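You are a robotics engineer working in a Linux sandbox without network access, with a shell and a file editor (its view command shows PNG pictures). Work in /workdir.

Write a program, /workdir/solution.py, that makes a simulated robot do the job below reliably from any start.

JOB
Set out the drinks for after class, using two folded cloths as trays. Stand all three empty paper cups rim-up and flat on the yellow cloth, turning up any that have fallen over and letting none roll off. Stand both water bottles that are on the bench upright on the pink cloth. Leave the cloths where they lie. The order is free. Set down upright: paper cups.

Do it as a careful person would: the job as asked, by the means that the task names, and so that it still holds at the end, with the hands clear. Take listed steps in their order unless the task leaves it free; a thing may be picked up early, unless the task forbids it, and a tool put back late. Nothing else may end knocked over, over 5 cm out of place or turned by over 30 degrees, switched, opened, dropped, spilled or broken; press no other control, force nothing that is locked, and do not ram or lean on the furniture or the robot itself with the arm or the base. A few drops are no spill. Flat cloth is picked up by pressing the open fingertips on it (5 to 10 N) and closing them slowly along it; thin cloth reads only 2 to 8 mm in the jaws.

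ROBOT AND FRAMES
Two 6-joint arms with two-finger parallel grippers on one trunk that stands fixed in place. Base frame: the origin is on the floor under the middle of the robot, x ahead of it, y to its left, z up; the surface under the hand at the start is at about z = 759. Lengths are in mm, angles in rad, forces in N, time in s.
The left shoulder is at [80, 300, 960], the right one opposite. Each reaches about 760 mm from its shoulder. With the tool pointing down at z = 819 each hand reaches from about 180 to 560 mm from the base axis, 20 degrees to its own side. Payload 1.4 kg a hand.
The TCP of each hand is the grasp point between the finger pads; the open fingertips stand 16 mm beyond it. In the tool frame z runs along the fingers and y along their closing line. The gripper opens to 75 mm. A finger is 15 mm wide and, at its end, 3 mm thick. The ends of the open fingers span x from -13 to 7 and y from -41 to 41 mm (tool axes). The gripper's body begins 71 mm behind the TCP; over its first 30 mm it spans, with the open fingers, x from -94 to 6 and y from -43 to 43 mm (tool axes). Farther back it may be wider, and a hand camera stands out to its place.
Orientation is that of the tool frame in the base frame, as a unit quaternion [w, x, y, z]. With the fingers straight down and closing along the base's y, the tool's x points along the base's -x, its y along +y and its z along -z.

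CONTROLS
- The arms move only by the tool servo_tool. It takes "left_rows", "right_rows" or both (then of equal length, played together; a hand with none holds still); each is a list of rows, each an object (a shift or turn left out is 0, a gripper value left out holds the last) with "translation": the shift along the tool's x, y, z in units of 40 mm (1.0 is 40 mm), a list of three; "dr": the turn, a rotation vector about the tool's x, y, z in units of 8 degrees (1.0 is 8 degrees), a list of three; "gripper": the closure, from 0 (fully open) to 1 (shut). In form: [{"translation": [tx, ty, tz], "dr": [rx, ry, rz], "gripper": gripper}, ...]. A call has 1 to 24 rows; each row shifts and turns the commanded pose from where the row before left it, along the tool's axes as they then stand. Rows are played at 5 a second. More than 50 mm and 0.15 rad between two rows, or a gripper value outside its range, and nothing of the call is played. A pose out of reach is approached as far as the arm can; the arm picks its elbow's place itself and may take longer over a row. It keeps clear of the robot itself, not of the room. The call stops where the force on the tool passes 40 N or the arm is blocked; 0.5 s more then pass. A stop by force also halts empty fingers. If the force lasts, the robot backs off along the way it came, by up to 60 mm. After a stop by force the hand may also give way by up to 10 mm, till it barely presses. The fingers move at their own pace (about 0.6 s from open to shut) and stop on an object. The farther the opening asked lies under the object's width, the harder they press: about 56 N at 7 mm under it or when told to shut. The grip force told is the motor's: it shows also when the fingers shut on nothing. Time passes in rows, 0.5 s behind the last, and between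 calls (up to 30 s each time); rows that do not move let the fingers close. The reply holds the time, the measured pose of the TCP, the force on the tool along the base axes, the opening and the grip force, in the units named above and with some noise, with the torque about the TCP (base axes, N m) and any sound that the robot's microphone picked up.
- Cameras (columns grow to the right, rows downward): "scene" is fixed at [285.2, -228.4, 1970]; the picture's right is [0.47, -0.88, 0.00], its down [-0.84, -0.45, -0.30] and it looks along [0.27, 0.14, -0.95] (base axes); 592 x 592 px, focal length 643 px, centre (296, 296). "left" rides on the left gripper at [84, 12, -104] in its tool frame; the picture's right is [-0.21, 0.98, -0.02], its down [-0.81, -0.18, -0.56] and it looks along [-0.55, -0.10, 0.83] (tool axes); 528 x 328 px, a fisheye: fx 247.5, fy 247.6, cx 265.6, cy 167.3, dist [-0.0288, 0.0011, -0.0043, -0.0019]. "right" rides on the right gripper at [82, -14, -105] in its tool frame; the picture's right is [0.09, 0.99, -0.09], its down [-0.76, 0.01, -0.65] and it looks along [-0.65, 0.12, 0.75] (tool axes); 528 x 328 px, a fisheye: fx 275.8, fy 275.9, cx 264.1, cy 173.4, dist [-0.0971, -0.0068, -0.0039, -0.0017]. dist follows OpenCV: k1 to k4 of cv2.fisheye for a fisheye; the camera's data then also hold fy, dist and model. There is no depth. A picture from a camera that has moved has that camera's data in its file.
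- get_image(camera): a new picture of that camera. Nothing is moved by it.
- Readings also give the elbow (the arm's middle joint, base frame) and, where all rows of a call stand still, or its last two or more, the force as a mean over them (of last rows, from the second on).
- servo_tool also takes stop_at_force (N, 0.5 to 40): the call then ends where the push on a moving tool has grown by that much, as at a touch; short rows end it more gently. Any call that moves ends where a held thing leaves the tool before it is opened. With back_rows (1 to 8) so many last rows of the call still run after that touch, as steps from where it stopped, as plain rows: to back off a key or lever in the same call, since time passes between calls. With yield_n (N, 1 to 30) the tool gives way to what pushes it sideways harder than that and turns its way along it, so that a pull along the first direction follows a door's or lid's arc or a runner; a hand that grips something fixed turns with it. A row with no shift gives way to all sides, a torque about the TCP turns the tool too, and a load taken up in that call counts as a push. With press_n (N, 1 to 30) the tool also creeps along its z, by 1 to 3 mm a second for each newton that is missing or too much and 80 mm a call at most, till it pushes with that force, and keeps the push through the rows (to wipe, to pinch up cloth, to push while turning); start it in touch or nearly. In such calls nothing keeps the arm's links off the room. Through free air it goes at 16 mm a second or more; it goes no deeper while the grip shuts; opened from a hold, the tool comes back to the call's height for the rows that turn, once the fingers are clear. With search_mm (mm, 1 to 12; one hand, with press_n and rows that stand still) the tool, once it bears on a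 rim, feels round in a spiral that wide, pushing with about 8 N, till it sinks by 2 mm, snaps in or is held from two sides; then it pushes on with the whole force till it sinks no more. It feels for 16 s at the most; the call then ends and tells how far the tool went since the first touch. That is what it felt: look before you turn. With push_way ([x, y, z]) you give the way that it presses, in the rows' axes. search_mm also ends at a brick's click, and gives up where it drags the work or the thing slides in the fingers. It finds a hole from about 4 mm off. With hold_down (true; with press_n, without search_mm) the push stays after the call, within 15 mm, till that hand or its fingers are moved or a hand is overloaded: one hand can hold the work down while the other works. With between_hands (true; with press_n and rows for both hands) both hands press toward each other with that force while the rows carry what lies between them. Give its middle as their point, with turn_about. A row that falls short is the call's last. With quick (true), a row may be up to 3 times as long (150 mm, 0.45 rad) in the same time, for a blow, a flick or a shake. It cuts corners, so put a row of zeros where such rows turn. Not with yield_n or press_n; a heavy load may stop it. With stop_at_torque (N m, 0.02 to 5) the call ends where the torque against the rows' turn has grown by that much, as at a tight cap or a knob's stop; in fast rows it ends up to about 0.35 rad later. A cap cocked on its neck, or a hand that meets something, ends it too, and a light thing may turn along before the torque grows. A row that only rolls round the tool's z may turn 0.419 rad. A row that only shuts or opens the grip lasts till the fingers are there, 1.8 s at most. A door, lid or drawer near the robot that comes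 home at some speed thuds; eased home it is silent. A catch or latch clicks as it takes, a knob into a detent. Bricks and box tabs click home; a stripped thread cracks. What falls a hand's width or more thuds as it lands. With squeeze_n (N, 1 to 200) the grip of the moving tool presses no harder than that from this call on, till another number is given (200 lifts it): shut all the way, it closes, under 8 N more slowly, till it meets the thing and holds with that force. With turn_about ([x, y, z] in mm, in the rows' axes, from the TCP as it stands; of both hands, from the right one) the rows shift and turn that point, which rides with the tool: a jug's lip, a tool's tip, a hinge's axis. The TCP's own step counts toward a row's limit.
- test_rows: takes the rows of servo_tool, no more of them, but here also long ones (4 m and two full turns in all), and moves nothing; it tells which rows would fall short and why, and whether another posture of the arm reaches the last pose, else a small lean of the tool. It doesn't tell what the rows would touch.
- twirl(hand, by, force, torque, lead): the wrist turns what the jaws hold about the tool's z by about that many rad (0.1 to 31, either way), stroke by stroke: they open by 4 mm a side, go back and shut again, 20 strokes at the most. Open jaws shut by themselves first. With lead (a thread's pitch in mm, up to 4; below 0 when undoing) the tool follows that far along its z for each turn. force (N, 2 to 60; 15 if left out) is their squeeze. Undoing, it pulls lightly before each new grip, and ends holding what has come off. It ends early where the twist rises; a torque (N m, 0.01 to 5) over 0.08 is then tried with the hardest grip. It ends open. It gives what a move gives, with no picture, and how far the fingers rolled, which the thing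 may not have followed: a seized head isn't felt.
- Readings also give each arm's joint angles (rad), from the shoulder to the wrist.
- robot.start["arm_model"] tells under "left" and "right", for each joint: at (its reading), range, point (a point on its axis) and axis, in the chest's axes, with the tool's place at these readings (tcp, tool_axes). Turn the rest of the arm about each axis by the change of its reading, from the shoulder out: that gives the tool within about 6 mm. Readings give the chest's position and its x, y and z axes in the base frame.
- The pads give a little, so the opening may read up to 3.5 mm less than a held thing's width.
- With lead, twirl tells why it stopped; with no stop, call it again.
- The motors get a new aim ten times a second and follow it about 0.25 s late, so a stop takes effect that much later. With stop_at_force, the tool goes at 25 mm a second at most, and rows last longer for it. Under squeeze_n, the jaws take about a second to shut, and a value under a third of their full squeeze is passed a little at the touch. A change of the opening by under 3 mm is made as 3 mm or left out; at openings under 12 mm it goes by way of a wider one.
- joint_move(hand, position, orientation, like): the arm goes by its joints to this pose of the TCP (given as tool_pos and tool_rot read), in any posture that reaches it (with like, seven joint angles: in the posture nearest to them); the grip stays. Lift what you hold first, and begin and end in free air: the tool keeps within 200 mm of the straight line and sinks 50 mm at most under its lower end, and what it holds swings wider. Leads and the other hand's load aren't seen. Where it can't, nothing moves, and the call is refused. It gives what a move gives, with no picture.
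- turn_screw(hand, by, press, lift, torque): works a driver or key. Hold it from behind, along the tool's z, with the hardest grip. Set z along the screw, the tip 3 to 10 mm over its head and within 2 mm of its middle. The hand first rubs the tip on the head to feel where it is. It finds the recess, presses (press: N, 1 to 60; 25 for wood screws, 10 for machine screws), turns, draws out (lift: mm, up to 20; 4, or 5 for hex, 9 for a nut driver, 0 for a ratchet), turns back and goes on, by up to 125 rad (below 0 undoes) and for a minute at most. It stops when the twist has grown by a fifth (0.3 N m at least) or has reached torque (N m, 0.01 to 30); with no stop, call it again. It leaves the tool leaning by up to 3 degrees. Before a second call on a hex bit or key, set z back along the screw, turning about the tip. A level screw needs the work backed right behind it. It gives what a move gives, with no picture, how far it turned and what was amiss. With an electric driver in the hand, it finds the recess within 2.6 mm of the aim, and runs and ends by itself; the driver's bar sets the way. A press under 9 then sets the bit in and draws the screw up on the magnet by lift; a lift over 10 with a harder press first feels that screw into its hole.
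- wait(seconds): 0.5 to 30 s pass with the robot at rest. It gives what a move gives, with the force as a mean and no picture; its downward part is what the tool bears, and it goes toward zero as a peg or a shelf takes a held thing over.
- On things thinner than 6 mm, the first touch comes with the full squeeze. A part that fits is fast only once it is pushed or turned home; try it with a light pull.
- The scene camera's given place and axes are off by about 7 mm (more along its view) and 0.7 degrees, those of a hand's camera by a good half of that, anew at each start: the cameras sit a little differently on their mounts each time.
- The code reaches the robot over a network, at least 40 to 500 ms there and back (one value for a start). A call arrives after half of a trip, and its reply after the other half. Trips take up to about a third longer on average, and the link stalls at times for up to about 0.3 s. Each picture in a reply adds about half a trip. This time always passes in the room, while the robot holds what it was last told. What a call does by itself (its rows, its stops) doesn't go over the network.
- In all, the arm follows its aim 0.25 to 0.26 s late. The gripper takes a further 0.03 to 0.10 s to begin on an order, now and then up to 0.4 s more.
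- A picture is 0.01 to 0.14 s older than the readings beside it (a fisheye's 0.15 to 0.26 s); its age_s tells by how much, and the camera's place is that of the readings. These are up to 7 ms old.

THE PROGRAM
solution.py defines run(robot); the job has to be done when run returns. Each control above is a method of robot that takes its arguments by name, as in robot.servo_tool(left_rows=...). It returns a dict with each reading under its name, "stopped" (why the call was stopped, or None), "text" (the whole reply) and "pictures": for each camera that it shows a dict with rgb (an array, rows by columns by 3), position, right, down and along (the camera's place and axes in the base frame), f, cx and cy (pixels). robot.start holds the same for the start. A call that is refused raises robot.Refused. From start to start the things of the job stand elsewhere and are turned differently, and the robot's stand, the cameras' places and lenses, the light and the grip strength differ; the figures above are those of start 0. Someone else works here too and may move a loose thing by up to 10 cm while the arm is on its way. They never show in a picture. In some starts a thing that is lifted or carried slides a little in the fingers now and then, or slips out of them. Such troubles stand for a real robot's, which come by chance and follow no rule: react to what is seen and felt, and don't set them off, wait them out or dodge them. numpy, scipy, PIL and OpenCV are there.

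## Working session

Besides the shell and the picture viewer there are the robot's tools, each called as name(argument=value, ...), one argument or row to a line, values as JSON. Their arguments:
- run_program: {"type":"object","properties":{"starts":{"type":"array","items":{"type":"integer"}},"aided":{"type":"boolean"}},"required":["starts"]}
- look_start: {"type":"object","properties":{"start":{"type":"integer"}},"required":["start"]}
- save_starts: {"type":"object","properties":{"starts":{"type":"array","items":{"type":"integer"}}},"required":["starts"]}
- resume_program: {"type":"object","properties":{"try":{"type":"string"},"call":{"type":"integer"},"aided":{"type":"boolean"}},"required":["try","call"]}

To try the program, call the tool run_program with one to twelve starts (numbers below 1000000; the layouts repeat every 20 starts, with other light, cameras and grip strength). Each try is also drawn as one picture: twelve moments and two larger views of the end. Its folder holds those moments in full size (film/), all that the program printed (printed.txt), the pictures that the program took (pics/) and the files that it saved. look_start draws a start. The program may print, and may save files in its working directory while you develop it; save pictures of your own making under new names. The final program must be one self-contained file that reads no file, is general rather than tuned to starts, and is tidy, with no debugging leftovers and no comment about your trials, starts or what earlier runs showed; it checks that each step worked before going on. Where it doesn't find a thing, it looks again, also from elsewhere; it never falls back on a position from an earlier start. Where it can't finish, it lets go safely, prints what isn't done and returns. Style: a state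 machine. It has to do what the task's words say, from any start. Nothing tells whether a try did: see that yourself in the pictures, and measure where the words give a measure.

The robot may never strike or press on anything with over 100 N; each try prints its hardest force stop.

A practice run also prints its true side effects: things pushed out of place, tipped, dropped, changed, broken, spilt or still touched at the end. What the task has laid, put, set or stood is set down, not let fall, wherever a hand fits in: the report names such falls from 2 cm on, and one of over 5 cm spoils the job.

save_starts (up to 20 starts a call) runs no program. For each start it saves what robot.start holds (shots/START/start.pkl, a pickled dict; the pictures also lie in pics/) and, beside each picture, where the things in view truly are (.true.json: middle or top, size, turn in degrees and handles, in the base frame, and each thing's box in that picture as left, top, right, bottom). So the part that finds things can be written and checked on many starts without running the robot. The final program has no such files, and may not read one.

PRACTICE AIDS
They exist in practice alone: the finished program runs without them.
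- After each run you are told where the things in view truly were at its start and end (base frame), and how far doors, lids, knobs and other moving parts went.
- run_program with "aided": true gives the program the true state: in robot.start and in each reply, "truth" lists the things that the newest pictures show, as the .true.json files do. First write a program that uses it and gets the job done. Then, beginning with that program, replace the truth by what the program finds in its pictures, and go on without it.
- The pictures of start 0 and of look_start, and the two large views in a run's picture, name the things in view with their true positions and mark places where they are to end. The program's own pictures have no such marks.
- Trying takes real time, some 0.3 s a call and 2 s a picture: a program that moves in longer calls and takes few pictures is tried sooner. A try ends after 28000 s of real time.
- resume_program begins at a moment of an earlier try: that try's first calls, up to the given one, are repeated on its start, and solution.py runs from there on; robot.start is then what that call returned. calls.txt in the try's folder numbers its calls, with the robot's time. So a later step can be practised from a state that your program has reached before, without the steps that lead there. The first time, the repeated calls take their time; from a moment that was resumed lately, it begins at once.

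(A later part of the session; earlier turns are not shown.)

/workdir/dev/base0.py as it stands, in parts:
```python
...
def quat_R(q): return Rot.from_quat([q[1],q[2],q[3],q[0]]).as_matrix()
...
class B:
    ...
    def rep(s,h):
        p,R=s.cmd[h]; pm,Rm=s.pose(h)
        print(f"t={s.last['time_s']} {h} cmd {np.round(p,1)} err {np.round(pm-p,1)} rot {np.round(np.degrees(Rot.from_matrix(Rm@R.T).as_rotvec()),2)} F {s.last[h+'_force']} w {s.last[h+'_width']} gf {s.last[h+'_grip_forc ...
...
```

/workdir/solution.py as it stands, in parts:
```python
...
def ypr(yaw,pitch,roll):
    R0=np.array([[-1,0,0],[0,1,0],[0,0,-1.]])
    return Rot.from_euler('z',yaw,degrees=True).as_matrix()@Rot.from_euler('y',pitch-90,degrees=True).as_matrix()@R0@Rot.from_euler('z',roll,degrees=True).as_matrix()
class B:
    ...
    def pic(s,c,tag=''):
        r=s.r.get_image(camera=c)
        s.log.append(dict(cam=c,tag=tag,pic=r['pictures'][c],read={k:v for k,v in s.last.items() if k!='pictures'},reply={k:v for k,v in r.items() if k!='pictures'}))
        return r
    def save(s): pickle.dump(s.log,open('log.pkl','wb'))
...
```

run_program(
  starts=[0],
  aided=true,
)

```text
start 0: the program ran to its end; ended at 32 s after 27 calls; force stops 0; side effects: none; picture: runs/002_start0/film.png
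truly, at the start (base frame, mm): paper cup middle [582.0, -20.0, 816.0], turned 87.0 degrees; folded cleaning cloth middle [460.0, 22.0, 768.0]; paper cup middle [634.0, -396.0, 798.0], turned 18.0 degrees; paper cup middle [653.0, -93.0, 813.0], turned 178.0 degrees; water bottle middle [601.0, 50.0, 865.0], turned 80.0 degrees; folded cleaning cloth middle [520.0, 257.0, 768.0]; water bottle middle [650.0, -276.0, 865.0], turned 143.0 degrees; chalk block middle [556.0, -451.0, 778.0], turned -48.0 degrees; lid middle [650.0, -276.0, 968.0], turned 143.0 degrees; lid middle [601.0, 50.0, 968.0], turned 80.0 degrees; silver collar handle middle [787.0, 176.0, 781.0], turned to -0.0 degrees (shut 0.0, open 42.0); spring collar middle [783.0, 197.0, 776.0], turned 139.0 degrees
truly, at the end (base frame, mm): paper cup middle [582.0, -20.0, 816.0], turned 87.0 degrees; folded cleaning cloth middle [460.0, 22.0, 768.0]; paper cup middle [634.0, -396.0, 798.0], turned 18.0 degrees; paper cup middle [653.0, -93.0, 813.0], turned 178.0 degrees; water bottle middle [601.0, 50.0, 865.0], turned 80.0 degrees; folded cleaning cloth middle [520.0, 257.0, 768.0]; water bottle middle [650.0, -276.0, 865.0], turned 143.0 degrees; lid middle [650.0, -276.0, 968.0], turned 143.0 degrees; lid middle [601.0, 50.0, 968.0], turned 80.0 degrees
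truly, parts that move: silver collar handle turns from 0 (shut) to 42 (open) degrees: -0 at the start, -0 to -0 on the way, -0 at the end
e pics []
t=3.5 right cmd [ 400. -300. 1080.] err [  1.4  -0.4 -70.8] rot [ 0.34 -1.03  0.11] F [-4.7, -0.7, -2.5] w 75.0 gf 0.0 stop None pics []
taken dict_keys(['stopped', 'text', 'taken', 'truth', 'pictures'])
t=6.3 left cmd [ 380.  130. 1090.] err [ 10.5  93.1 -78.3] rot [15.67 17.84 41.71] F [5.3, -0.4, 2.5] w 75.0 gf 0.2 stop None pics []
t=6.3 right cmd [ 400.  -60. 1080.] err [   0.  -147.4  -72.5] rot [ 0.8  -1.49  0.34] F [-4.9, -1.8, -2.3] w 75.0 gf 0.0 stop None pics []
t=8.4 right cmd [ 400.  -60. 1080.] err [   0.4 -147.4  -72.5] rot [ 0.92 -1.6   0.23] F [0.5, -0.4, 0.9] w 0.0 gf 39.9 stop None pics []
time_s: 10.1
left_tool_pos: [390.5, 223.0, 1011.6]
left_tool_rot: [0.128, 0.299, 0.94, -0.104]
left_force: [4.5, -0.8, 1.1]
left_mean force: [4.09, -0.05, 1.99]
left_moment: [0.07, 0.06, 0.01]
left_width: 75.0
left_grip_force: 0.0
left_joint angles: [0.164, 0.204, 0.0, 1.464, 1.244, 1.328, -0.424]
left_elbow: [133.1, 288.1, 1219.0]
right_tool_pos: [400.4, -207.4, 1007.5]
right_tool_rot: [0.014, -0.002, 1.0, 0.008]
right_force: [0.2, -0.8, 1.4]
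right_mean force: [0.56, 0.0, 0.7]
right_moment: [0.07, -0.06, 0.04]
right_width: 0.0
right_grip_force: 39.3
right_joint angles: [0.234, 0.48, 0.0, 1.114, 1.518, 1.562, 0.23]
right_elbow: [197.8, -266.9, 1193.9]
chest position: [0.1, 0.1, 959.8]
chest axes: [[1.0, 0.0, 0.0], [0.0, 1.0, 0.0], [0.0, 0.0, 1.0]]
t=14.2 right cmd [ 400.  -80. 1080.] err [  -2.7 -146.9  -77. ] rot [ 0.08 -0.08  0.49] F [3.8, -0.6, 2.3] w 75.0 gf 0.0 stop None pics []
t=20.3 right cmd [ 400. -120. 1080.] err [  -1.9 -147.5  -76.8] rot [ 0.17 -0.44 -0.62] F [5.0, 1.4, 2.1] w 75.0 gf 0.0 stop None pics []
t=23.2 left cmd [ 300.  400. 1090.] err [ -17.5 -108.6  -25.7] rot [ 4.19 10.57 -8.73] F [1.7, -0.2, 1.7] w 75.0 gf 0.0 stop None pics []
t=23.2 right cmd [ 420. -200. 1200.] err [ -14.  -110.2 -136.2] rot [-8.43 12.69 32.36] F [5.4, -0.4, 2.9] w 75.0 gf 0.1 stop None pics []
t=25.8 right cmd [ 420. -200. 1380.] err [  14.2  -74.6 -136.6] rot [-8.89 11.85 31.94] F [2.5, -0.3, 4.7] w 75.0 gf 0.1 stop None pics []
t=29.6 right cmd [ 420. -200. 1380.] err [  14.7  -74.4 -136.5] rot [-8.78 11.46 31.81] F [2.9, -1.8, 5.0] w 75.0 gf 0.2 stop None pics []
t=31.2 right cmd [ 420. -200. 1380.] err [  15.   -74.4 -136.5] rot [-8.84 11.52 31.77] F [0.6, -0.2, 0.8] w 0.0 gf 42.9 stop None pics []
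right hand would fall short: row 1 (row 1: the arm is stretched; short by 77.0 mm and 0.0 rad; no clear posture reaches the last pose from here)
```

```bash
cd /workdir; ls -R runs/002_start0 | head -80; head -50 runs/002_start0/printed.txt; cat runs/002_start0/calls.txt
```

```text
runs/002_start0:
calls.txt
film
film.png
log.pkl
pics
printed.txt
solution.py

runs/002_start0/film:
00_0s.png
01_4s.png
02_7s.png
03_14s.png
04_15s.png
05_20s.png
06_20s.png
07_21s.png
08_26s.png
09_30s.png
10_31s.png
11_32s.png

runs/002_start0/pics:
000_left.json
000_left.png
000_right.json
000_right.png
000_scene.json
000_scene.png
004_left.json
004_left.png
005_right.json
005_right.png
006_scene.json
006_scene.png
008_left.json
008_left.png
009_scene.json
009_scene.png
012_left.json
012_left.png
013_right.json
013_right.png
016_left.json
016_left.png
017_scene.json
017_scene.png
020_left.json
020_left.png
021_scene.json
021_scene.png
024_scene.json
024_scene.png
026_scene.json
026_scene.png
028_scene.json
028_scene.png
/workdir/runs/002_start0 ['.link', 'solution.py', 'printed.txt', 'pics'] 2
cpu 0.09790512800000001
t=1.7 left cmd [ 400.  300. 1080.] err [  5.   -1.2 -70.3] rot [ 0.34 -2.41 -0.46] F [-8.9, -0.9, -4.8] w 75.0 gf 0.1 stop None pics []
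t=1.7 right cmd [ 400. -300. 1080.] err [  1.2  -0.2 -70.5] rot [ 0.34 -1.03  0.11] F [-9.5, -1.1, -5.2] w 75.0 gf 0.0 stop None pics []
time_s: 1.7
left_tool_pos: [405.0, 298.8, 1009.7]
left_tool_rot: [0.021, 0.004, 1.0, 0.003]
left_force: [-8.9, -0.9, -4.8]
left_moment: [0.03, -0.25, 0.0]
left_width: 75.0
left_grip_force: 0.1
left_joint angles: [0.005, 0.44, 0.0, 1.161, 1.501, 1.576, -0.003]
left_elbow: [191.9, 299.0, 1198.9]
left hand out of reach, approached as far as the arm can: row 5 (row 5: joint 4 at its end (1 is at the shoulder); short by 15.0 mm and 0.0 rad)
right_tool_pos: [401.2, -300.2, 1009.5]
right_tool_rot: [0.009, -0.001, 1.0, 0.003]
right_force: [-9.5, -1.1, -5.2]
right_moment: [-0.02, -0.11, 0.05]
right_width: 75.0
right_grip_force: 0.0
right_joint angles: [-0.002, 0.447, 0.0, 1.154, 1.524, 1.566, -0.003]
right_elbow: [193.8, -300.1, 1198.1]
right hand out of reach, approached as far as the arm can: row 5 (row 5: joint 4 at its end (1 is at the shoulder); short by 16.0 mm and 0.0 rad)
left joints allow a turn about the tool's z of: [2.094, -2.094]
right joints allow a turn about the tool's z of: [2.094, -2.094]
chest position: [0.1, 0.1, 959.8]
chest axes: [[1.0, 0.0, 0.0], [0.0, 1.0, 0.0], [0.0, 0.0, 1.0]]
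t=2.6 left cmd [ 400.  300. 1080.] err [  5.   -1.1 -70.2] rot [ 0.34 -2.41 -0.46] F [-5.7, -0.4, -3.7] w 75.0 gf 0.0 stop None pics []
t=2.6 right cmd [ 400. -300. 1080.] err [  1.4  -0.4 -70.8] rot [ 0.34 -1.03  0.11] F [-4.8, 0.1, -2.6] w 75.0 gf 0.1 stop None pics []
t=3.5 left cmd [ 400.  300. 1080.] err [  5.   -1.1 -70.2] rot [ 0.34 -2.41 -0.46] F [-5.4, 0.6, -4.0] w 75.0 gf 0.2 stop None pics []
t=3.5 right cmd [ 400. -300. 1080.] err [  1.4  -0.4 -70.8] rot [ 0.34 -1.03  0.11] F [-4.7, -0.7, -2.5] w 75.0 gf 0.0 stop None pics []
taken dict_keys(['stopped', 'text', 'taken', 'truth', 'pictures'])
t=6.3 left cmd [ 380.  130. 1090.] err [ 10.5  93.1 -78.3] rot [15.67 17.84 41.71] F [5.3, -0.4, 2.5] w 75.0 gf 0.2 stop None pics []
t=6.3 right cmd [ 400.  -60. 1080.] err [   0.  -147.4  -72.5] rot [ 0.8  -1.49  0.34] F [-4.9, -1.8, -2.3] w 75.0 gf 0.0 stop None pics []
t=8.4 right cmd [ 400.  -60. 1080.] err [   0.4 -147.4  -72.5] rot [ 0.92 -1.6   0.23] F [0.5, -0.4, 0.9] w 0.0 gf 39.9 stop None pics []
time_s: 10.1
left_tool_pos: [390.5, 223.0, 1011.6]
left_tool_rot: [0.128, 0.299, 0.94, -0.104]
left_force: [4.5, -0.8, 1.1]
left_mean force: [4.09, -0.05, 1.99]
left_moment: [0.07, 0.06, 0.01]
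left_width: 75.0
left_grip_force: 0.0
left_joint angles: [0.164, 0.204, 0.0, 1.464, 1.244, 1.328, -0.424]
left_elbow: [133.1, 288.1, 1219.0]
right_tool_pos: [400.4, -207.4, 1007.5]
right_tool_rot: [0.014, -0.002, 1.0, 0.008]
right_force: [0.2, -0.8, 1.4]
right_mean force: [0.56, 0.0, 0.7]
right_moment: [0.07, -0.06, 0.04]
1 1.7 s servo_tool
2 2.6 s servo_tool
3 3.5 s servo_tool
4 3.7 s get_image
5 4.0 s get_image
6 4.3 s get_image
7 6.3 s servo_tool
8 6.5 s get_image
9 6.8 s get_image
10 8.4 s servo_tool
11 10.1 s wait
12 10.3 s get_image
13 10.6 s get_image
14 14.2 s servo_tool
15 14.4 s get_image
16 14.7 s get_image
17 20.3 s servo_tool
18 20.5 s get_image
19 20.8 s get_image
20 23.2 s servo_tool
21 25.8 s servo_tool
22 25.9 s get_image
23 29.6 s servo_tool
24 29.8 s get_image
25 31.2 s servo_tool
26 31.4 s get_image
27 31.6 s test_rows
```

View /workdir/runs/002_start0/film.png

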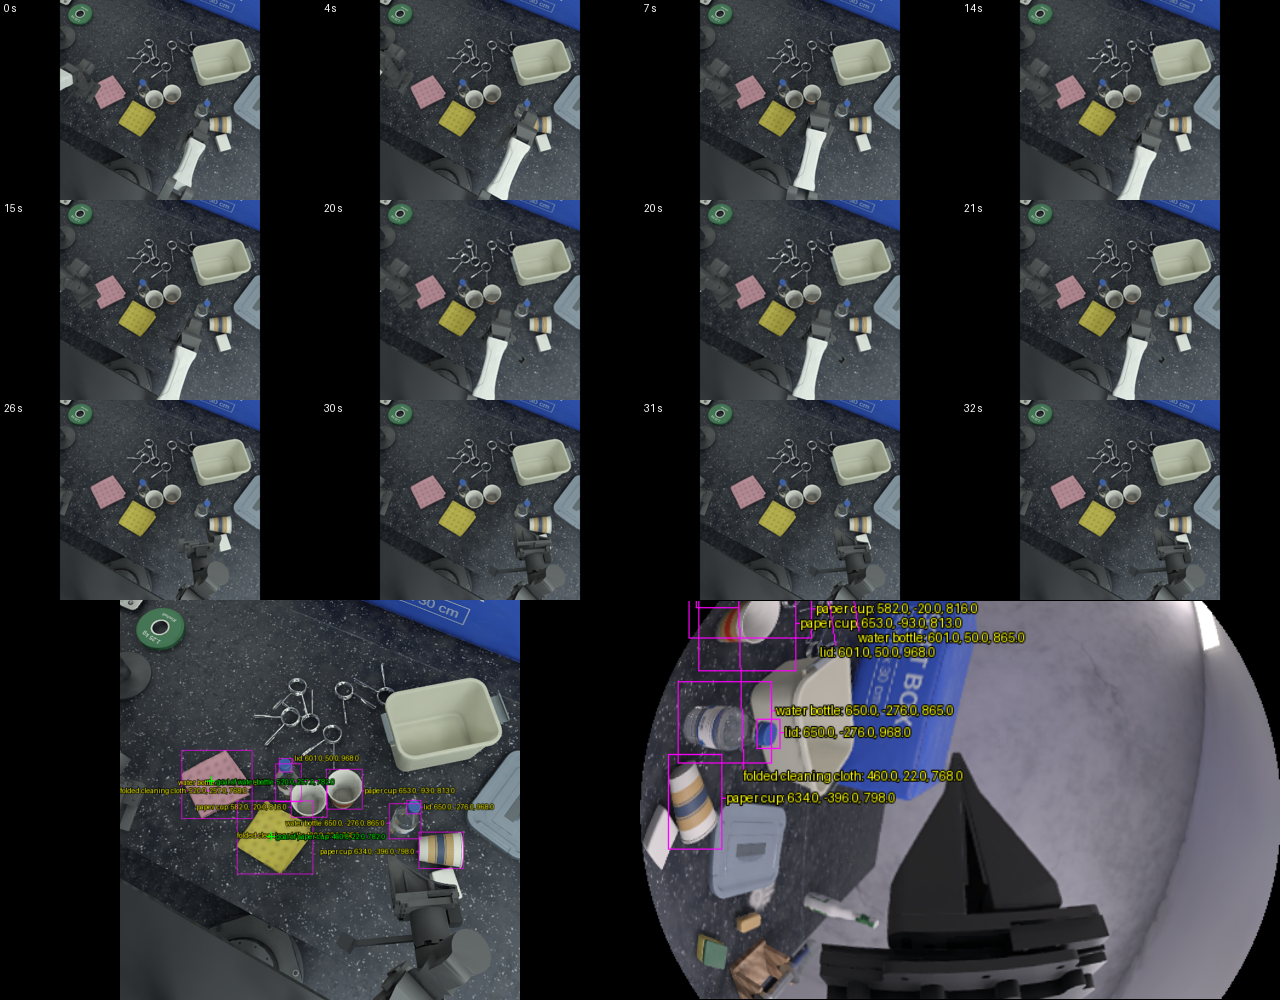

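```bash
cd /workdir && cat > dev/kin0.py <<'EOF'
SIDE={'left':1.0,'right':-1.0}
L_UP,L_FORE,A_FORE,L_WR,L_HAND,X_HAND=264.0,252.24,0.24017,74.0,167.3,44.0
def Rz(a):
    c,s=np.cos(a),np.sin(a); return np.array([[c,-s,0],[s,c,0],[0,0,1.]])
def Ry(a):
    c,s=np.cos(a),np.sin(a); return np.array([[c,0,s],[0,1,0],[-s,0,c]])
def Rx(a):
    c,s=np.cos(a),np.sin(a); return np.array([[1,0,0],[0,c,-s],[0,s,c]])
def myq(h,j):
    s=SIDE[h]; return np.array([-s*j[0],j[1],j[3],j[4],s*(j[5]-np.pi/2),-s*j[6]])
def fk(h,q):
    R=Rz(q[0]); p=np.array([60,300*SIDE[h],960.])+R@[20,0,0]
    R=R@Ry(q[1]); p=p+R@[0,0,L_UP]
    R=R@Ry(q[2]); p=p+R@[-60,0,245]
    R=R@Ry(q[3]); p=p+R@[0,0,L_WR]
    R=R@Rx(-q[4])@Rz(q[5]); p=p+R@[X_HAND,0,L_HAND]
    return p,R
def ik(h,p,R):
    w=np.asarray(p)-R@[X_HAND,0,L_HAND]-[60,300*SIDE[h],960.]
    q0=np.arctan2(w[1],w[0]); M=Rz(-q0)@R; z=M[:,2]
    q4=np.arcsin(z[1]); a=np.arctan2(z[0],z[2])%(2*np.pi)
    N=(Ry(a)@Rx(-q4)).T@M; q5=np.arctan2(N[1,0],N[0,0])
    r=np.hypot(w[0],w[1])-20-L_WR*np.sin(a); hgt=w[2]-L_WR*np.cos(a)
    c=(r*r+hgt*hgt-L_UP**2-L_FORE**2)/(2*L_UP*L_FORE)
    e=np.arccos(c); q1=np.arctan2(r,hgt)-np.arctan2(L_FORE*np.sin(e),L_UP+L_FORE*c)
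    q2=e+A_FORE
    return np.array([q0,q1,q2,a-q1-q2,q4,q5])
def jgo(s,step=35,astep=0.12,g=None,kw={},**t):
    qs={h:ik(h,*s.cmd[h]) for h in t}
    n=1
    while True:
        P={h:[fk(h,qs[h]+(np.array(t[h])-qs[h])*i/n) for i in range(n+1)] for h in t}
        if all(np.linalg.norm(a[0]-b[0])<step and Rot.from_matrix(a[1].T@b[1]).magnitude()<astep for v in P.values() for a,b in zip(v,v[1:])): break
        n+=1
    rows={h+'_rows':[dict(translation=list(map(float,a[1].T@(b[0]-a[0])/40)),dr=list(map(float,np.degrees(Rot.from_matrix(a[1].T@b[1]).as_rotvec())/8)),**({} if g is None else {'gripper':g})) for a,b in zip(v,v[1:])] for h,v in P.items()}
    for i in range(0,n,24):
        s.last=s.r.servo_tool(**{k:v[i:i+24] for k,v in rows.items()},**kw)
        for l in s.last['text'].split('\n'):
            if 'short' in l: print('!!',l)
    for h in t:
        s.cmd[h]=P[h][-1]; s.rep(h); print('    qerr deg',np.round(np.degrees(myq(h,s.last[h+'_joint angles'])-t[h]),2),'dir',np.round(np.degrees(t[h]-qs[h])))
B.jgo=jgo
EOF
cat dev/base0.py dev/kin0.py > dev/b.py
python3 - <<'EOF'
import sys; sys.path.insert(0,'dev')
from b import *
L=pickle.load(open('runs/002_start0/log.pkl','rb'))
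for e in L:
    r=e['read']
    for h in SIDE:
        q=myq(h,r[h+'_joint angles']); p,R=fk(h,q)
        Rm=quat_R(r[h+'_tool_rot'])
        print(h,np.round(p-r[h+'_tool_pos'],1),np.round(np.degrees(Rot.from_matrix(R@Rm.T).as_rotvec()),2),np.abs(ik(h,p,R)-q).max().round(5),end=' ')
        if e['cam']==h:
            c=e['pic']; print(np.round(Rm.T@(c['position']-r[h+'_tool_pos']),1),np.round(Rm.T@c['along'],3),end='')
        print()
print(L[0]['reply'])
EOF
```

```text
left [ 0.1  0.4 -0.6] [-0.05 -0.09  0.01] 0.0 [  84.2   13.7 -104.3] [-0.551 -0.101  0.828]
right [ 0.  -0.  -1.3] [-0.07  0.08  0.  ] 0.0 
left [ 0.1  0.4 -0.6] [-0.05 -0.09  0.01] 0.0 
right [ 0.  -0.  -1.3] [-0.07  0.08  0.  ] 0.0 [  82.   -14.  -104.5] [-0.646  0.123  0.753]
left [ 0.1  0.4 -0.6] [-0.05 -0.09  0.01] 0.0 
right [ 0.  -0.  -1.3] [-0.07  0.08  0.  ] 0.0 
left [ 0.1 -0.8 -0.8] [-0.07 -0.02 -0.02] 0.0 [  84.1   13.4 -104.2] [-0.552 -0.099  0.828]
right [-0.2  0.2 -1.3] [ 0.05  0.07 -0.05] 0.0 
left [ 0.1 -0.8 -0.8] [-0.07 -0.02 -0.02] 0.0 
right [-0.2  0.2 -1.3] [ 0.05  0.07 -0.05] 0.0 
left [ 0.1 -0.7 -0.7] [-0.07 -0.02 -0.02] 0.0 [  84.1   13.5 -104.3] [-0.552 -0.099  0.828]
right [-0.1  0.3 -1.4] [-0.04  0.07  0.01] 0.0 
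left [ 0.1 -0.7 -0.7] [-0.07 -0.02 -0.02] 0.0 
right [-0.1  0.3 -1.4] [-0.04  0.07  0.01] 0.0 [  82.1  -14.  -104.5] [-0.647  0.123  0.753]
left [ 0.1 -0.7 -0.7] [-0.07 -0.02 -0.02] 0.0 [  84.1   13.5 -104.3] [-0.552 -0.099  0.828]
right [-0.1  0.3 -0.7] [ 0.03 -0.    0.02] 0.0 
left [ 0.1 -0.7 -0.7] [-0.07 -0.02 -0.02] 0.0 
right [-0.1  0.3 -0.7] [ 0.03 -0.    0.02] 0.0 
left [ 0.1 -0.7 -0.7] [-0.07 -0.02 -0.02] 0.0 [  84.1   13.5 -104.3] [-0.552 -0.099  0.828]
right [-0.2 -0.3 -1.2] [0.01 0.09 0.  ] 0.0 
left [ 0.1 -0.7 -0.7] [-0.07 -0.02 -0.02] 0.0 
right [-0.2 -0.3 -1.2] [0.01 0.09 0.  ] 0.0 
left [ 0.1  0.1 -1.1] [ 0.06  0.04 -0.03] 0.0 
right [ 1.1  0.9 -0.7] [0.03 0.03 0.02] 0.0 
left [ 0.1  0.1 -1.1] [ 0.06  0.04 -0.03] 0.0 
right [1.  0.  0.1] [-0.07 -0.   -0.08] 0.0 
left [ 0.1  0.1 -1.1] [ 0.06  0.04 -0.03] 0.0 
right [0.5 0.3 0.2] [ 0.05 -0.06  0.07] 0.0 
{'stopped': None, 'text': 'taken', 'taken': '', 'truth': [{'name': 'paper cup', 'centre': [582.0, -20.0, 816.0], 'size': [96.0, 94.0, 109.0], 'yaw': 87.0, 'tilt': 6, 'foot_top_z': [755.0, 877.0]}, {'name': 'folded cleaning cloth', 'centre': [460.0, 22.0, 768.0], 'corners': [[539.0, 101.0, 772.0], [391.0, 110.0, 772.0], [381.0, -57.0, 772.0], [529.0, -66.0, 772.0]], 'top_z': 778.0}, {'name': 'paper cup', 'centre': [634.0, -396.0, 798.0], 'size': [96.0, 94.0, 109.0], 'yaw': 18.0, 'tilt': 82, 'foot_top_z': [724.0, 872.0]}, {'name': 'paper cup', 'centre': [653.0, -93.0, 813.0], 'size': [96.0, 94.0, 109.0], 'yaw': 178.0, 'tilt': 0, 'foot_top_z': [759.0, 867.0]}, {'name': 'water bottle', 'centre': [601.0, 50.0, 865.0], 'size': [64.0, 64.0, 213.0], 'yaw': 80.0, 'tilt': 0, 'foot_top_z': [758.0, 971.0]}, {'name': 'folded cleaning cloth', 'centre': [520.0, 257.0, 768.0], 'corners': [[630.0, 275.0, 772.0], [489.0, 364.0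, 772.0], [410.0, 238.0, 772.0], [552.0, 150.0, 772.0]], 'top_z': 778.0}, {'name': 'water bottle', 'centre': [650.0, -276.0, 865.0], 'size': [64.0, 64.0, 213.0], 'yaw': 143.0, 'tilt': 0, 'foot_top_z': [758.0, 971.0]}, {'name': 'lid', 'centre': [650.0, -276.0, 968.0], 'size': [32.0, 32.0, 13.0], 'yaw': 143.0, 'tilt': 0, 'foot_top_z': [962.0, 975.0]}, {'name': 'chalk block', 'centre': [556.0, -451.0, 778.0], 'size': [60.0, 85.0, 40.0], 'yaw': -48.0, 'tilt': 0, 'foot_top_z': [758.0, 798.0]}, {'name': 'lid', 'centre': [601.0, 50.0, 968.0], 'size': [32.0, 32.0, 13.0], 'yaw': 80.0, 'tilt': 0, 'foot_top_z': [962.0, 975.0]}]}
```

```bash
cd /workdir && cat dev/b.py - > solution.py <<'EOF'
def Q(h,p,y,pi,r):
    s=SIDE[h]; q=ik(h,np.array([p[0],p[1]*s,p[2]],float),ypr(y*s,pi,r*s)); return q
POSES=[((400,300,990),0,85,0),((450,300,1040),0,60,0),((550,300,1040),0,45,0),((680,300,1050),0,25,0),((620,120,1050),-20,30,0),((500,130,1040),-25,50,0),
       ((500,200,1040),-25,50,60),((500,200,1040),-25,50,-60),((450,250,1040),-50,50,0),((450,350,1040),30,50,0),((400,300,1150),0,30,0),((400,300,990),0,85,0),((350,300,900),0,90,0),((330,300,850),0,100,0),((350,300,900),0,90,60),((350,300,900),0,90,-60),((400,300,990),0,85,0)]
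def run(robot):
    b=B(robot)
    b.cmd={h:(np.array([400,300*SIDE[h],890.]),ypr(0,90,0)) for h in SIDE}
    b.log.append(dict(cam='scene',tag='start',pic=robot.start['pictures']['scene'],read={k:v for k,v in b.last.items() if k!='pictures'},reply={}))
    for P in POSES:
        b.jgo(left=Q('left',*P),right=Q('right',*P))
        b.last=robot.wait(seconds=0.5)
        b.pic('left'); b.pic('right')
    P=((200,520,1150),60,40,0)
    b.jgo(left=Q('left',*P),right=Q('right',*P)); b.pic('scene','clear')
    b.jgo(left=ik('left',[380,110,1250],ypr(-75,10,0)),right=Q('right',(400,300,1200),0,0,0))
    for p,y,pi,r in [((480,60,1250),0,0,0),((480,100,1250),0,0,90),((480,100,1250),0,0,-90),((400,20,1270),-70,0,0),((560,60,1250),-25,0,0),((560,80,1250),-25,0,-90)]:
        b.jgo(right=Q('right',p,y,pi,r)); b.last=robot.wait(seconds=0.5); b.pic('left','grip'); b.pic('scene','grip')
    b.save()
EOF
python3 - <<'EOF'
import sys; sys.path.insert(0,'/workdir')
from solution import *
for P in POSES+[((200,520,1150),60,40,0),((380,110,1250),-75,10,0),((480,60,1250),0,0,0),((480,100,1250),0,0,90),((480,100,1250),0,0,-90),((400,20,1270),-70,0,0),((560,60,1250),-25,0,0)]: print(np.round(Q('left',*P),2))
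EOF
```

```text
[0.   0.36 1.35 1.35 0.   0.  ]
[0.   0.15 1.46 1.01 0.   0.  ]
[0.   0.31 1.38 0.67 0.   0.  ]
[0.   0.6  1.16 0.25 0.   0.  ]
[-0.3   0.51  1.22  0.36 -0.04  0.02]
[-0.36  0.32  1.33  0.8  -0.05  0.06]
[-0.27  0.14  1.6   0.71 -0.1   1.17]
[-0.07  0.22  1.5   0.76 -0.23 -0.76]
[ 0.02  0.15  1.5   1.01 -0.52  0.76]
[ 0.04  0.05  1.64  0.82  0.3  -0.38]
[ 0.   -0.38  1.77  0.71  0.    0.  ]
[0.   0.36 1.35 1.35 0.   0.  ]
[0.   0.28 1.82 1.04 0.   0.  ]
[0.   0.44 1.86 1.02 0.   0.  ]
[-0.12  0.21  1.91  1.02  0.    0.93]
[ 0.12  0.21  1.91  1.02  0.   -0.93]
[0.   0.36 1.35 1.35 0.   0.  ]
[ 0.98 -0.48  1.68  1.07  0.05 -0.04]
[-0.14 -0.08  1.35  0.73 -1.14  0.39]
[-0.76  0.05  1.48  0.04  0.76 -0.  ]
[-0.77  0.02  1.68 -0.14  0.77  1.57]
[-0.55 -0.18  1.87 -0.12  0.55 -1.57]
[-0.41 -0.08  1.52  0.13 -0.81  0.  ]
[-0.45  0.2   1.31  0.06  0.02 -0.  ]
```

run_program(
  starts=[0,1,5],
  aided=true,
)

```text
start 0: the program ran to its end; ended at 111 s after 96 calls; force stops 0; side effects: none; picture: runs/003_start0/film.png
truly, at the start (base frame, mm): paper cup middle [582.0, -20.0, 816.0], turned 87.0 degrees; folded cleaning cloth middle [460.0, 22.0, 768.0]; paper cup middle [634.0, -396.0, 798.0], turned 18.0 degrees; paper cup middle [653.0, -93.0, 813.0], turned 178.0 degrees; water bottle middle [601.0, 50.0, 865.0], turned 80.0 degrees; folded cleaning cloth middle [520.0, 257.0, 768.0]; water bottle middle [650.0, -276.0, 865.0], turned 143.0 degrees; chalk block middle [556.0, -451.0, 778.0], turned -48.0 degrees; lid middle [650.0, -276.0, 968.0], turned 143.0 degrees; lid middle [601.0, 50.0, 968.0], turned 80.0 degrees; silver collar handle middle [787.0, 176.0, 781.0], turned to -0.0 degrees (shut 0.0, open 42.0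); spring collar middle [783.0, 197.0, 776.0], turned 139.0 degrees
truly, at the end (base frame, mm): paper cup middle [582.0, -20.0, 816.0], turned 87.0 degrees; folded cleaning cloth middle [460.0, 22.0, 768.0]; paper cup middle [634.0, -396.0, 798.0], turned 18.0 degrees; paper cup middle [653.0, -93.0, 813.0], turned 178.0 degrees; water bottle middle [601.0, 50.0, 865.0], turned 80.0 degrees; folded cleaning cloth middle [520.0, 257.0, 768.0]; water bottle middle [650.0, -276.0, 865.0], turned 143.0 degrees; lid middle [601.0, 50.0, 968.0], turned 80.0 degrees; lid middle [650.0, -276.0, 968.0], turned 143.0 degrees; cream box front latch middle [836.0, -125.0, 911.0], turned to 30.0 degrees (shut 0.0, open 100.0)
truly, parts that move: silver collar handle turns from 0 (shut) to 42 (open) degrees: -0 at the start, -0 to -0 on the way, -0 at the end; cream box front latch turns from 0 (shut) to 100 (open) degrees: 30 at the start, 30 to 30 on the way, 30 at the end; silver collar handle turns from 0 (shut) to 42 (open) degrees: -0 at the start, -0 to -0 on the way, -0 at the end; silver collar handle turns from 0 (shut) to 42 (open) degrees: -0 at the start, -0 to -0 on the way, -0 at the end; silver collar handle turns from 0 (shut) to 42 (open) degrees: 0 at the start, 0 to 0 on the way, 0 at the end; silver collar handle turns from 0 (shut) to 42 (open) degrees: -0 at the start, -0 to -0 on the way, -0 at the end
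 qerr deg [-0.17 -1.88  3.34 -2.5   0.3  -0.  ] dir [ -7.   9. -32.  19.  -0.  53.]
t=67.5 right cmd [ 400. -300.  990.] err [-3.1 -3.1 -4.2] rot [ 0.35 -0.62 -0.21] F [-8.2, 1.0, -4.0] w 75.0 gf 0.0 stop None pics []
    qerr deg [-0.69 -1.37  2.99 -2.21  0.5  -0.4 ] dir [  7.   9. -32.  19.   0. -53.]
t=72.5 left cmd [ 200.  520. 1150.] err [-0.4 -1.1 -4.5] rot [ 0.08 -0.44 -0.97] F [1.9, 0.1, 4.4] w 75.0 gf 0.1 stop None pics []
    qerr deg [ 0.9  -1.04  2.05 -1.47 -1.68  0.86] dir [ 56. -48.  19. -16.   3.  -3.]
t=72.5 right cmd [ 200. -520. 1150.] err [-2.2 -1.8 -6.9] rot [ 0.3  -0.17  0.51] F [0.3, 1.5, -2.3] w 75.0 gf 0.1 stop None pics []
    qerr deg [-1.53 -0.52  2.1  -1.47  1.68 -1.09] dir [-56. -48.  19. -16.  -3.   3.]
t=77.5 left cmd [ 380.  110. 1250.] err [-7.8 -0.5 -7. ] rot [0.39 0.24 0.02] F [-3.5, 0.1, -3.8] w 75.0 gf 0.1 stop None pics []
    qerr deg [-0.63 -2.12  3.33 -0.92  0.6   0.07] dir [-64.  23. -19. -20. -68.  25.]
t=77.5 right cmd [ 400. -300. 1200.] err [-2.7 -3.3 -5.2] rot [ 0.57  0.   -0.24] F [2.0, -0.5, 3.3] w 75.0 gf 0.1 stop None pics []
    qerr deg [-0.92 -0.77  1.41 -0.68  0.5   0.57] dir [ 56. -10.  28. -58.   3.  -3.]
t=80.2 right cmd [ 480.  -60. 1250.] err [-5.5 -3.3 -6.7] rot [0.24 0.16 0.24] F [-3.4, -4.0, -4.2] w 75.0 gf 0.0 stop None pics []
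    qerr deg [-0.04 -1.69  3.2  -1.22  0.2   0.52] dir [ 44.  41. -39.  -1. -44.   0.]
t=85.7 right cmd [ 480. -100. 1250.] err [-1.3 -1.  -6.6] rot [ 0.11 -0.    0.34] F [3.4, 3.4, 2.5] w 75.0 gf 0.0 stop None pics []
    qerr deg [-0.22 -0.47  1.94 -1.4   0.38  0.1 ] dir [  0.  -1.  12. -10.  -0. -90.]
t=94.3 right cmd [ 480. -100. 1250.] err [-2.2 -1.3 -4.5] rot [ 0.11 -0.23 -0.11] F [2.7, 2.8, 2.4] w 75.0 gf 0.1 stop None pics []
    qerr deg [-0.   -0.42  1.71 -1.45 -0.12 -0.1 ] dir [-12. -12.  11.   1.  12. 180.]
t=100.2 right cmd [ 400.  -20. 1270.] err [-5.4 -3.1 -3.6] rot [ 0.64 -0.35  0.08] F [-3.3, -0.3, -3.9] w 75.0 gf 0.0 stop None pics []
    qerr deg [-0.09 -1.73  3.31 -2.65  0.16  0.69] dir [ -8.   6. -20.  14.  78. -90.]
t=104.1 right cmd [ 560.  -60. 1250.] err [-5.5 -4.6 -5.4] rot [0.32 0.07 0.16] F [-7.0, -4.1, -5.1] w 75.0 gf 0.1 stop None pics []
    qerr deg [-0.31 -1.81  3.59 -1.83  0.39  0.29] dir [  2.  16. -12.  -4. -47.   0.]
t=109.4 right cmd [ 560.  -80. 1250.] err [ 0.2 -1.1 -9.7] rot [-0.12  0.27 -0.22] F [4.8, 2.8, 2.5] w 75.0 gf 0.1 stop None pics []
    qerr deg [-0.1  -0.04  1.96 -1.62 -0.1   0.01] dir [ -9.  -3.  14. -11.   9.  90.]

start 1: the program ran to its end; ended at 99 s after 96 calls; force stops 0; side effects: none; picture: runs/003_start1/film.png
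truly, at the start (base frame, mm): paper cup middle [545.0, 320.0, 800.0], turned 73.0 degrees; folded cleaning cloth middle [384.0, 350.0, 770.0]; paper cup middle [567.0, -121.0, 800.0], turned 76.0 degrees; paper cup middle [694.0, 39.0, 819.0], turned 77.0 degrees; water bottle middle [627.0, 261.0, 867.0], turned 13.0 degrees; folded cleaning cloth middle [438.0, -28.0, 770.0]; water bottle middle [681.0, -143.0, 867.0], turned -138.0 degrees; chalk block middle [626.0, -353.0, 781.0], turned 0.0 degrees; lid middle [681.0, -143.0, 971.0], turned -138.0 degrees; plate post middle [644.0, 759.0, 846.0], turned -43.0 degrees
truly, at the end (base frame, mm): paper cup middle [545.0, 320.0, 800.0], turned 73.0 degrees; folded cleaning cloth middle [384.0, 350.0, 770.0]; paper cup middle [567.0, -121.0, 800.0], turned 76.0 degrees; paper cup middle [694.0, 39.0, 819.0], turned 77.0 degrees; water bottle middle [627.0, 261.0, 867.0], turned 13.0 degrees; folded cleaning cloth middle [438.0, -28.0, 770.0]; water bottle middle [681.0, -143.0, 867.0], turned -138.0 degrees; lid middle [681.0, -143.0, 971.0], turned -138.0 degrees; chalk block middle [626.0, -353.0, 781.0], turned 0.0 degrees; cream box front latch middle [880.0, -44.0, 913.0], turned to 30.0 degrees (shut 0.0, open 100.0); grey lid handle middle [853.0, -407.0, 778.0], slid to -0.0 (shut 0.0, open 12.0); box lid middle [853.0, -407.0, 772.0], turned -4.0 degrees
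truly, parts that move: grey lid handle slides from 0 (shut) to 12 (open) mm: -0 at the start, -0 to -0 on the way, -0 at the end; cream box front latch turns from 0 (shut) to 100 (open) degrees: 30 at the start, 30 to 30 on the way, 30 at the end; silver collar handle turns from 0 (shut) to 42 (open) degrees: -0 at the start, -0 to -0 on the way, -0 at the end; silver collar handle turns from 0 (shut) to 42 (open) degrees: -0 at the start, -0 to -0 on the way, -0 at the end
 and 0.105 rad)
t=64.4 left cmd [ 200.  520. 1150.] err [-176.   149.4   12.7] rot [-6.92  7.68 23.3 ] F [0.1, 4.7, 5.0] w 75.0 gf 0.0 stop None pics []
    qerr deg [ 40.2   32.25 -33.36   9.93  -7.98  15.87] dir [ 56. -48.  19. -16.   3.  -3.]
t=64.4 right cmd [ 200. -520. 1150.] err [-28.9  81.4 -11. ] rot [  9.08   9.2  -11.95] F [1.3, 1.2, -1.9] w 75.0 gf 0.1 stop None pics []
    qerr deg [ 21.28   0.05  -6.38  26.26 -21.75  25.9 ] dir [-56. -48.  19. -16.  -3.   3.]
!! left hand out of reach, approached as far as the arm can: row 12 (row 12: joint 4 at its end (1 is at the shoulder); short by 26.0 mm and 0.122 rad)
t=67.7 left cmd [ 380.  110. 1250.] err [-96.9 472.4 -50.7] rot [ 0.78 28.58 81.83] F [-0.7, 2.3, 1.5] w 75.0 gf 0.0 stop None pics []
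    qerr deg [ 78.1   18.1  -29.15  45.09  13.32  13.76] dir [-64.  23. -19. -20. -68.  25.]
t=67.7 right cmd [ 400. -300. 1200.] err [-55.8 -85.8 -48. ] rot [ 13.15  26.05 -35.28] F [0.0, -1.6, 0.5] w 75.0 gf 0.0 stop None pics []
    qerr deg [ -5.39   9.25 -19.39  42.06 -25.79  19.82] dir [ 56. -10.  28. -58.   3.  -3.]
t=70.3 right cmd [ 480.  -60. 1250.] err [  82.7 -190.3  -73.6] rot [ 13.14  25.87 -34.77] F [2.6, 0.3, 2.0] w 75.0 gf 0.1 stop None pics []
    qerr deg [-27.02  29.42 -52.03  62.78   0.43  35.01] dir [ 44.  41. -39.  -1. -44.   0.]
t=75.2 right cmd [ 480. -100. 1250.] err [  62.2 -182.5  -84.7] rot [ 12.42  26.55 -35.38] F [2.7, 0.6, 0.6] w 75.0 gf 0.1 stop None pics []
    qerr deg [-24.69  22.22 -38.63  59.62  -1.62  37.69] dir [  0.  -1.  12. -10.  -0. -90.]
t=83.3 right cmd [ 480. -100. 1250.] err [  62.2 -180.6  -83.9] rot [  9.58  26.97 -34.61] F [4.1, 1.7, 3.0] w 75.0 gf 0.0 stop None pics []
    qerr deg [-20.29  15.17 -23.39  46.28  -8.03  27.51] dir [-12. -12.  11.   1.  12. 180.]
t=88.8 right cmd [ 400.  -20. 1270.] err [ 133.7 -161.9  -45.4] rot [ 10.45  27.41 -34.59] F [-1.6, 1.1, -0.1] w 75.0 gf 0.1 stop None pics []
    qerr deg [-22.38   9.95  -6.43   6.35 -11.42  22.12] dir [ -8.   6. -20.  14.  78. -90.]
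t=92.2 right cmd [ 560.  -60. 1250.] err [  60.5 -231.3 -115. ] rot [ 10.46  26.14 -34.25] F [-9.7, -0.8, -5.7] w 75.0 gf 0.1 stop None pics []
    qerr deg [-24.03   9.54  -7.12  21.78  -7.17  17.99] dir [  2.  16. -12.  -4. -47.   0.]
t=97.1 right cmd [ 560.  -80. 1250.] err [  52.9 -224.9 -123.4] rot [ 10.1   26.99 -34.39] F [5.7, -0.5, 2.5] w 75.0 gf 0.0 stop None pics []
    qerr deg [-20.73   3.62   2.93  18.21 -11.1   15.48] dir [ -9.  -3.  14. -11.   9.  90.]

start 5: the program ran to its end; ended at 108 s after 96 calls; force stops 0; side effects: none; picture: runs/003_start5/film.png
truly, at the start (base frame, mm): paper cup middle [696.0, -5.0, 790.0], turned -9.0 degrees; folded cleaning cloth middle [335.0, -134.0, 763.0]; paper cup middle [454.0, -131.0, 806.0], turned -129.0 degrees; paper cup middle [639.0, -152.0, 806.0], turned -147.0 degrees; water bottle middle [588.0, 17.0, 860.0], turned -73.0 degrees; folded cleaning cloth middle [407.0, 342.0, 763.0]; water bottle middle [501.0, -204.0, 860.0], turned -126.0 degrees; lid middle [501.0, -204.0, 963.0], turned -126.0 degrees; chalk block middle [548.0, -444.0, 796.0], turned -9.0 degrees; lid middle [588.0, 17.0, 963.0], turned -73.0 degrees; cream box front latch middle [803.0, -257.0, 905.0], turned to 30.0 degrees (shut 0.0, open 100.0); sponge middle [537.0, -685.0, 769.0]; silver collar handle middle [781.0, 144.0, 776.0], turned to -0.0 degrees (shut 0.0, open 42.0); spring collar middle [778.0, 165.0, 770.0], turned 137.0 degrees
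truly, at the end (base frame, mm): paper cup middle [696.0, -5.0, 790.0], turned -9.0 degrees; folded cleaning cloth middle [335.0, -134.0, 763.0]; paper cup middle [454.0, -131.0, 806.0], turned -129.0 degrees; paper cup middle [639.0, -152.0, 806.0], turned -147.0 degrees; water bottle middle [588.0, 17.0, 860.0], turned -73.0 degrees; folded cleaning cloth middle [407.0, 342.0, 763.0]; water bottle middle [501.0, -204.0, 860.0], turned -126.0 degrees; lid middle [588.0, 17.0, 963.0], turned -73.0 degrees; lid middle [501.0, -204.0, 963.0], turned -126.0 degrees
truly, parts that move: cream box front latch turns from 0 (shut) to 100 (open) degrees: 30 at the start, 30 to 30 on the way, 30 at the end; silver collar handle turns from 0 (shut) to 42 (open) degrees: -0 at the start, -0 to -0 on the way, -0 at the end; silver collar handle turns from 0 (shut) to 42 (open) degrees: -0 at the start, -0 to -0 on the way, -0 at the end; silver collar handle turns from 0 (shut) to 42 (open) degrees: 0 at the start, 0 to 0 on the way, 0 at the end; silver collar handle turns from 0 (shut) to 42 (open) degrees: -0 at the start, -0 to -0 on the way, -0 at the end; silver collar handle turns from 0 (shut) to 42 (open) degrees: -0 at the start, -0 to -0 on the way, -0 at the end
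 deg [ 0.17 -1.2   2.42 -1.13 -0.1   0.11] dir [ -7.   9. -32.  19.  -0.  53.]
t=65.6 right cmd [ 400. -300.  990.] err [-4.5 -2.5 -4.1] rot [-0.09 -0.16 -0.46] F [-7.7, 0.9, -4.3] w 75.0 gf 0.1 stop None pics []
    qerr deg [-0.29 -1.31  2.93 -1.81 -0.18  0.17] dir [  7.   9. -32.  19.   0. -53.]
t=70.3 left cmd [ 200.  520. 1150.] err [-1.7  1.6 -0.1] rot [-0.35  0.45 -0.22] F [2.4, 0.3, 3.3] w 75.0 gf 0.0 stop None pics []
    qerr deg [ 0.9   0.68 -0.36  0.25 -0.76  0.86] dir [ 56. -48.  19. -16.   3.  -3.]
t=70.3 right cmd [ 200. -520. 1150.] err [-3.2 -1.5 -4. ] rot [-0.02  0.43  0.02] F [1.5, 1.1, 0.4] w 75.0 gf 0.0 stop None pics []
    qerr deg [-1.01 -0.35  1.3  -0.84  0.59 -0.86] dir [-56. -48.  19. -16.  -3.   3.]
t=75.4 left cmd [ 380.  110. 1250.] err [-6.6  1.8 -3.7] rot [0.27 1.14 0.1 ] F [-1.7, 0.6, -0.5] w 75.0 gf 0.0 stop None pics []
    qerr deg [-0.11 -1.09  1.33  0.91  0.2  -0.05] dir [-64.  23. -19. -20. -68.  25.]
t=75.4 right cmd [ 400. -300. 1200.] err [-3.3 -1.9 -6. ] rot [0.08 0.32 0.08] F [1.7, -0.2, 2.0] w 75.0 gf 0.0 stop None pics []
    qerr deg [-0.69 -0.66  1.24 -0.05  0.79  0.11] dir [ 56. -10.  28. -58.   3.  -3.]
t=78.1 right cmd [ 480.  -60. 1250.] err [-4.8 -0.6 -9.5] rot [-0.08  0.65  0.41] F [-4.8, -5.5, -5.1] w 75.0 gf 0.0 stop None pics []
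    qerr deg [ 0.19 -1.17  2.68 -0.64  0.2   0.52] dir [ 44.  41. -39.  -1. -44.   0.]
t=83.3 right cmd [ 480. -100. 1250.] err [-0.6  0.2 -7.9] rot [-0.    0.23  0.23] F [-0.8, 0.1, -0.1] w 75.0 gf 0.1 stop None pics []
    qerr deg [-0.11 -0.07  1.54 -1.05  0.27  0.27] dir [  0.  -1.  12. -10.  -0. -90.]
t=91.8 right cmd [ 480. -100. 1250.] err [-0.9  1.1 -7.6] rot [-0.63  0.06 -0.17] F [0.9, 1.4, 1.1] w 75.0 gf 0.1 stop None pics []
    qerr deg [ 0.23 -0.08  1.59 -1.45 -0.29 -0.5 ] dir [-12. -12.  11.   1.  12. 180.]
t=97.5 right cmd [ 400.  -20. 1270.] err [-4.8 -0.3 -6.2] rot [ 0.18  0.03 -0.1 ] F [0.7, -0.1, -1.5] w 75.0 gf 0.1 stop None pics []
    qerr deg [ 0.42 -1.33  2.91 -1.73 -0.53  0.29] dir [ -8.   6. -20.  14.  78. -90.]
t=101.3 right cmd [ 560.  -60. 1250.] err [-6.  -0.8 -8.2] rot [-0.14  0.63  0.32] F [-4.1, -4.3, -5.8] w 75.0 gf 0.1 stop None pics []
    qerr deg [ 0.09 -1.41  3.02 -1.09  0.22  0.11] dir [  2.  16. -12.  -4. -47.   0.]
t=106.6 right cmd [ 560.  -80. 1250.] err [  0.5   2.6 -11. ] rot [-0.55  0.64  0.25] F [4.0, 1.1, 3.6] w 75.0 gf 0.1 stop None pics []
    qerr deg [ 0.3   0.36  1.33 -0.87 -0.1  -0.27] dir [ -9.  -3.  14. -11.   9.  90.]
```

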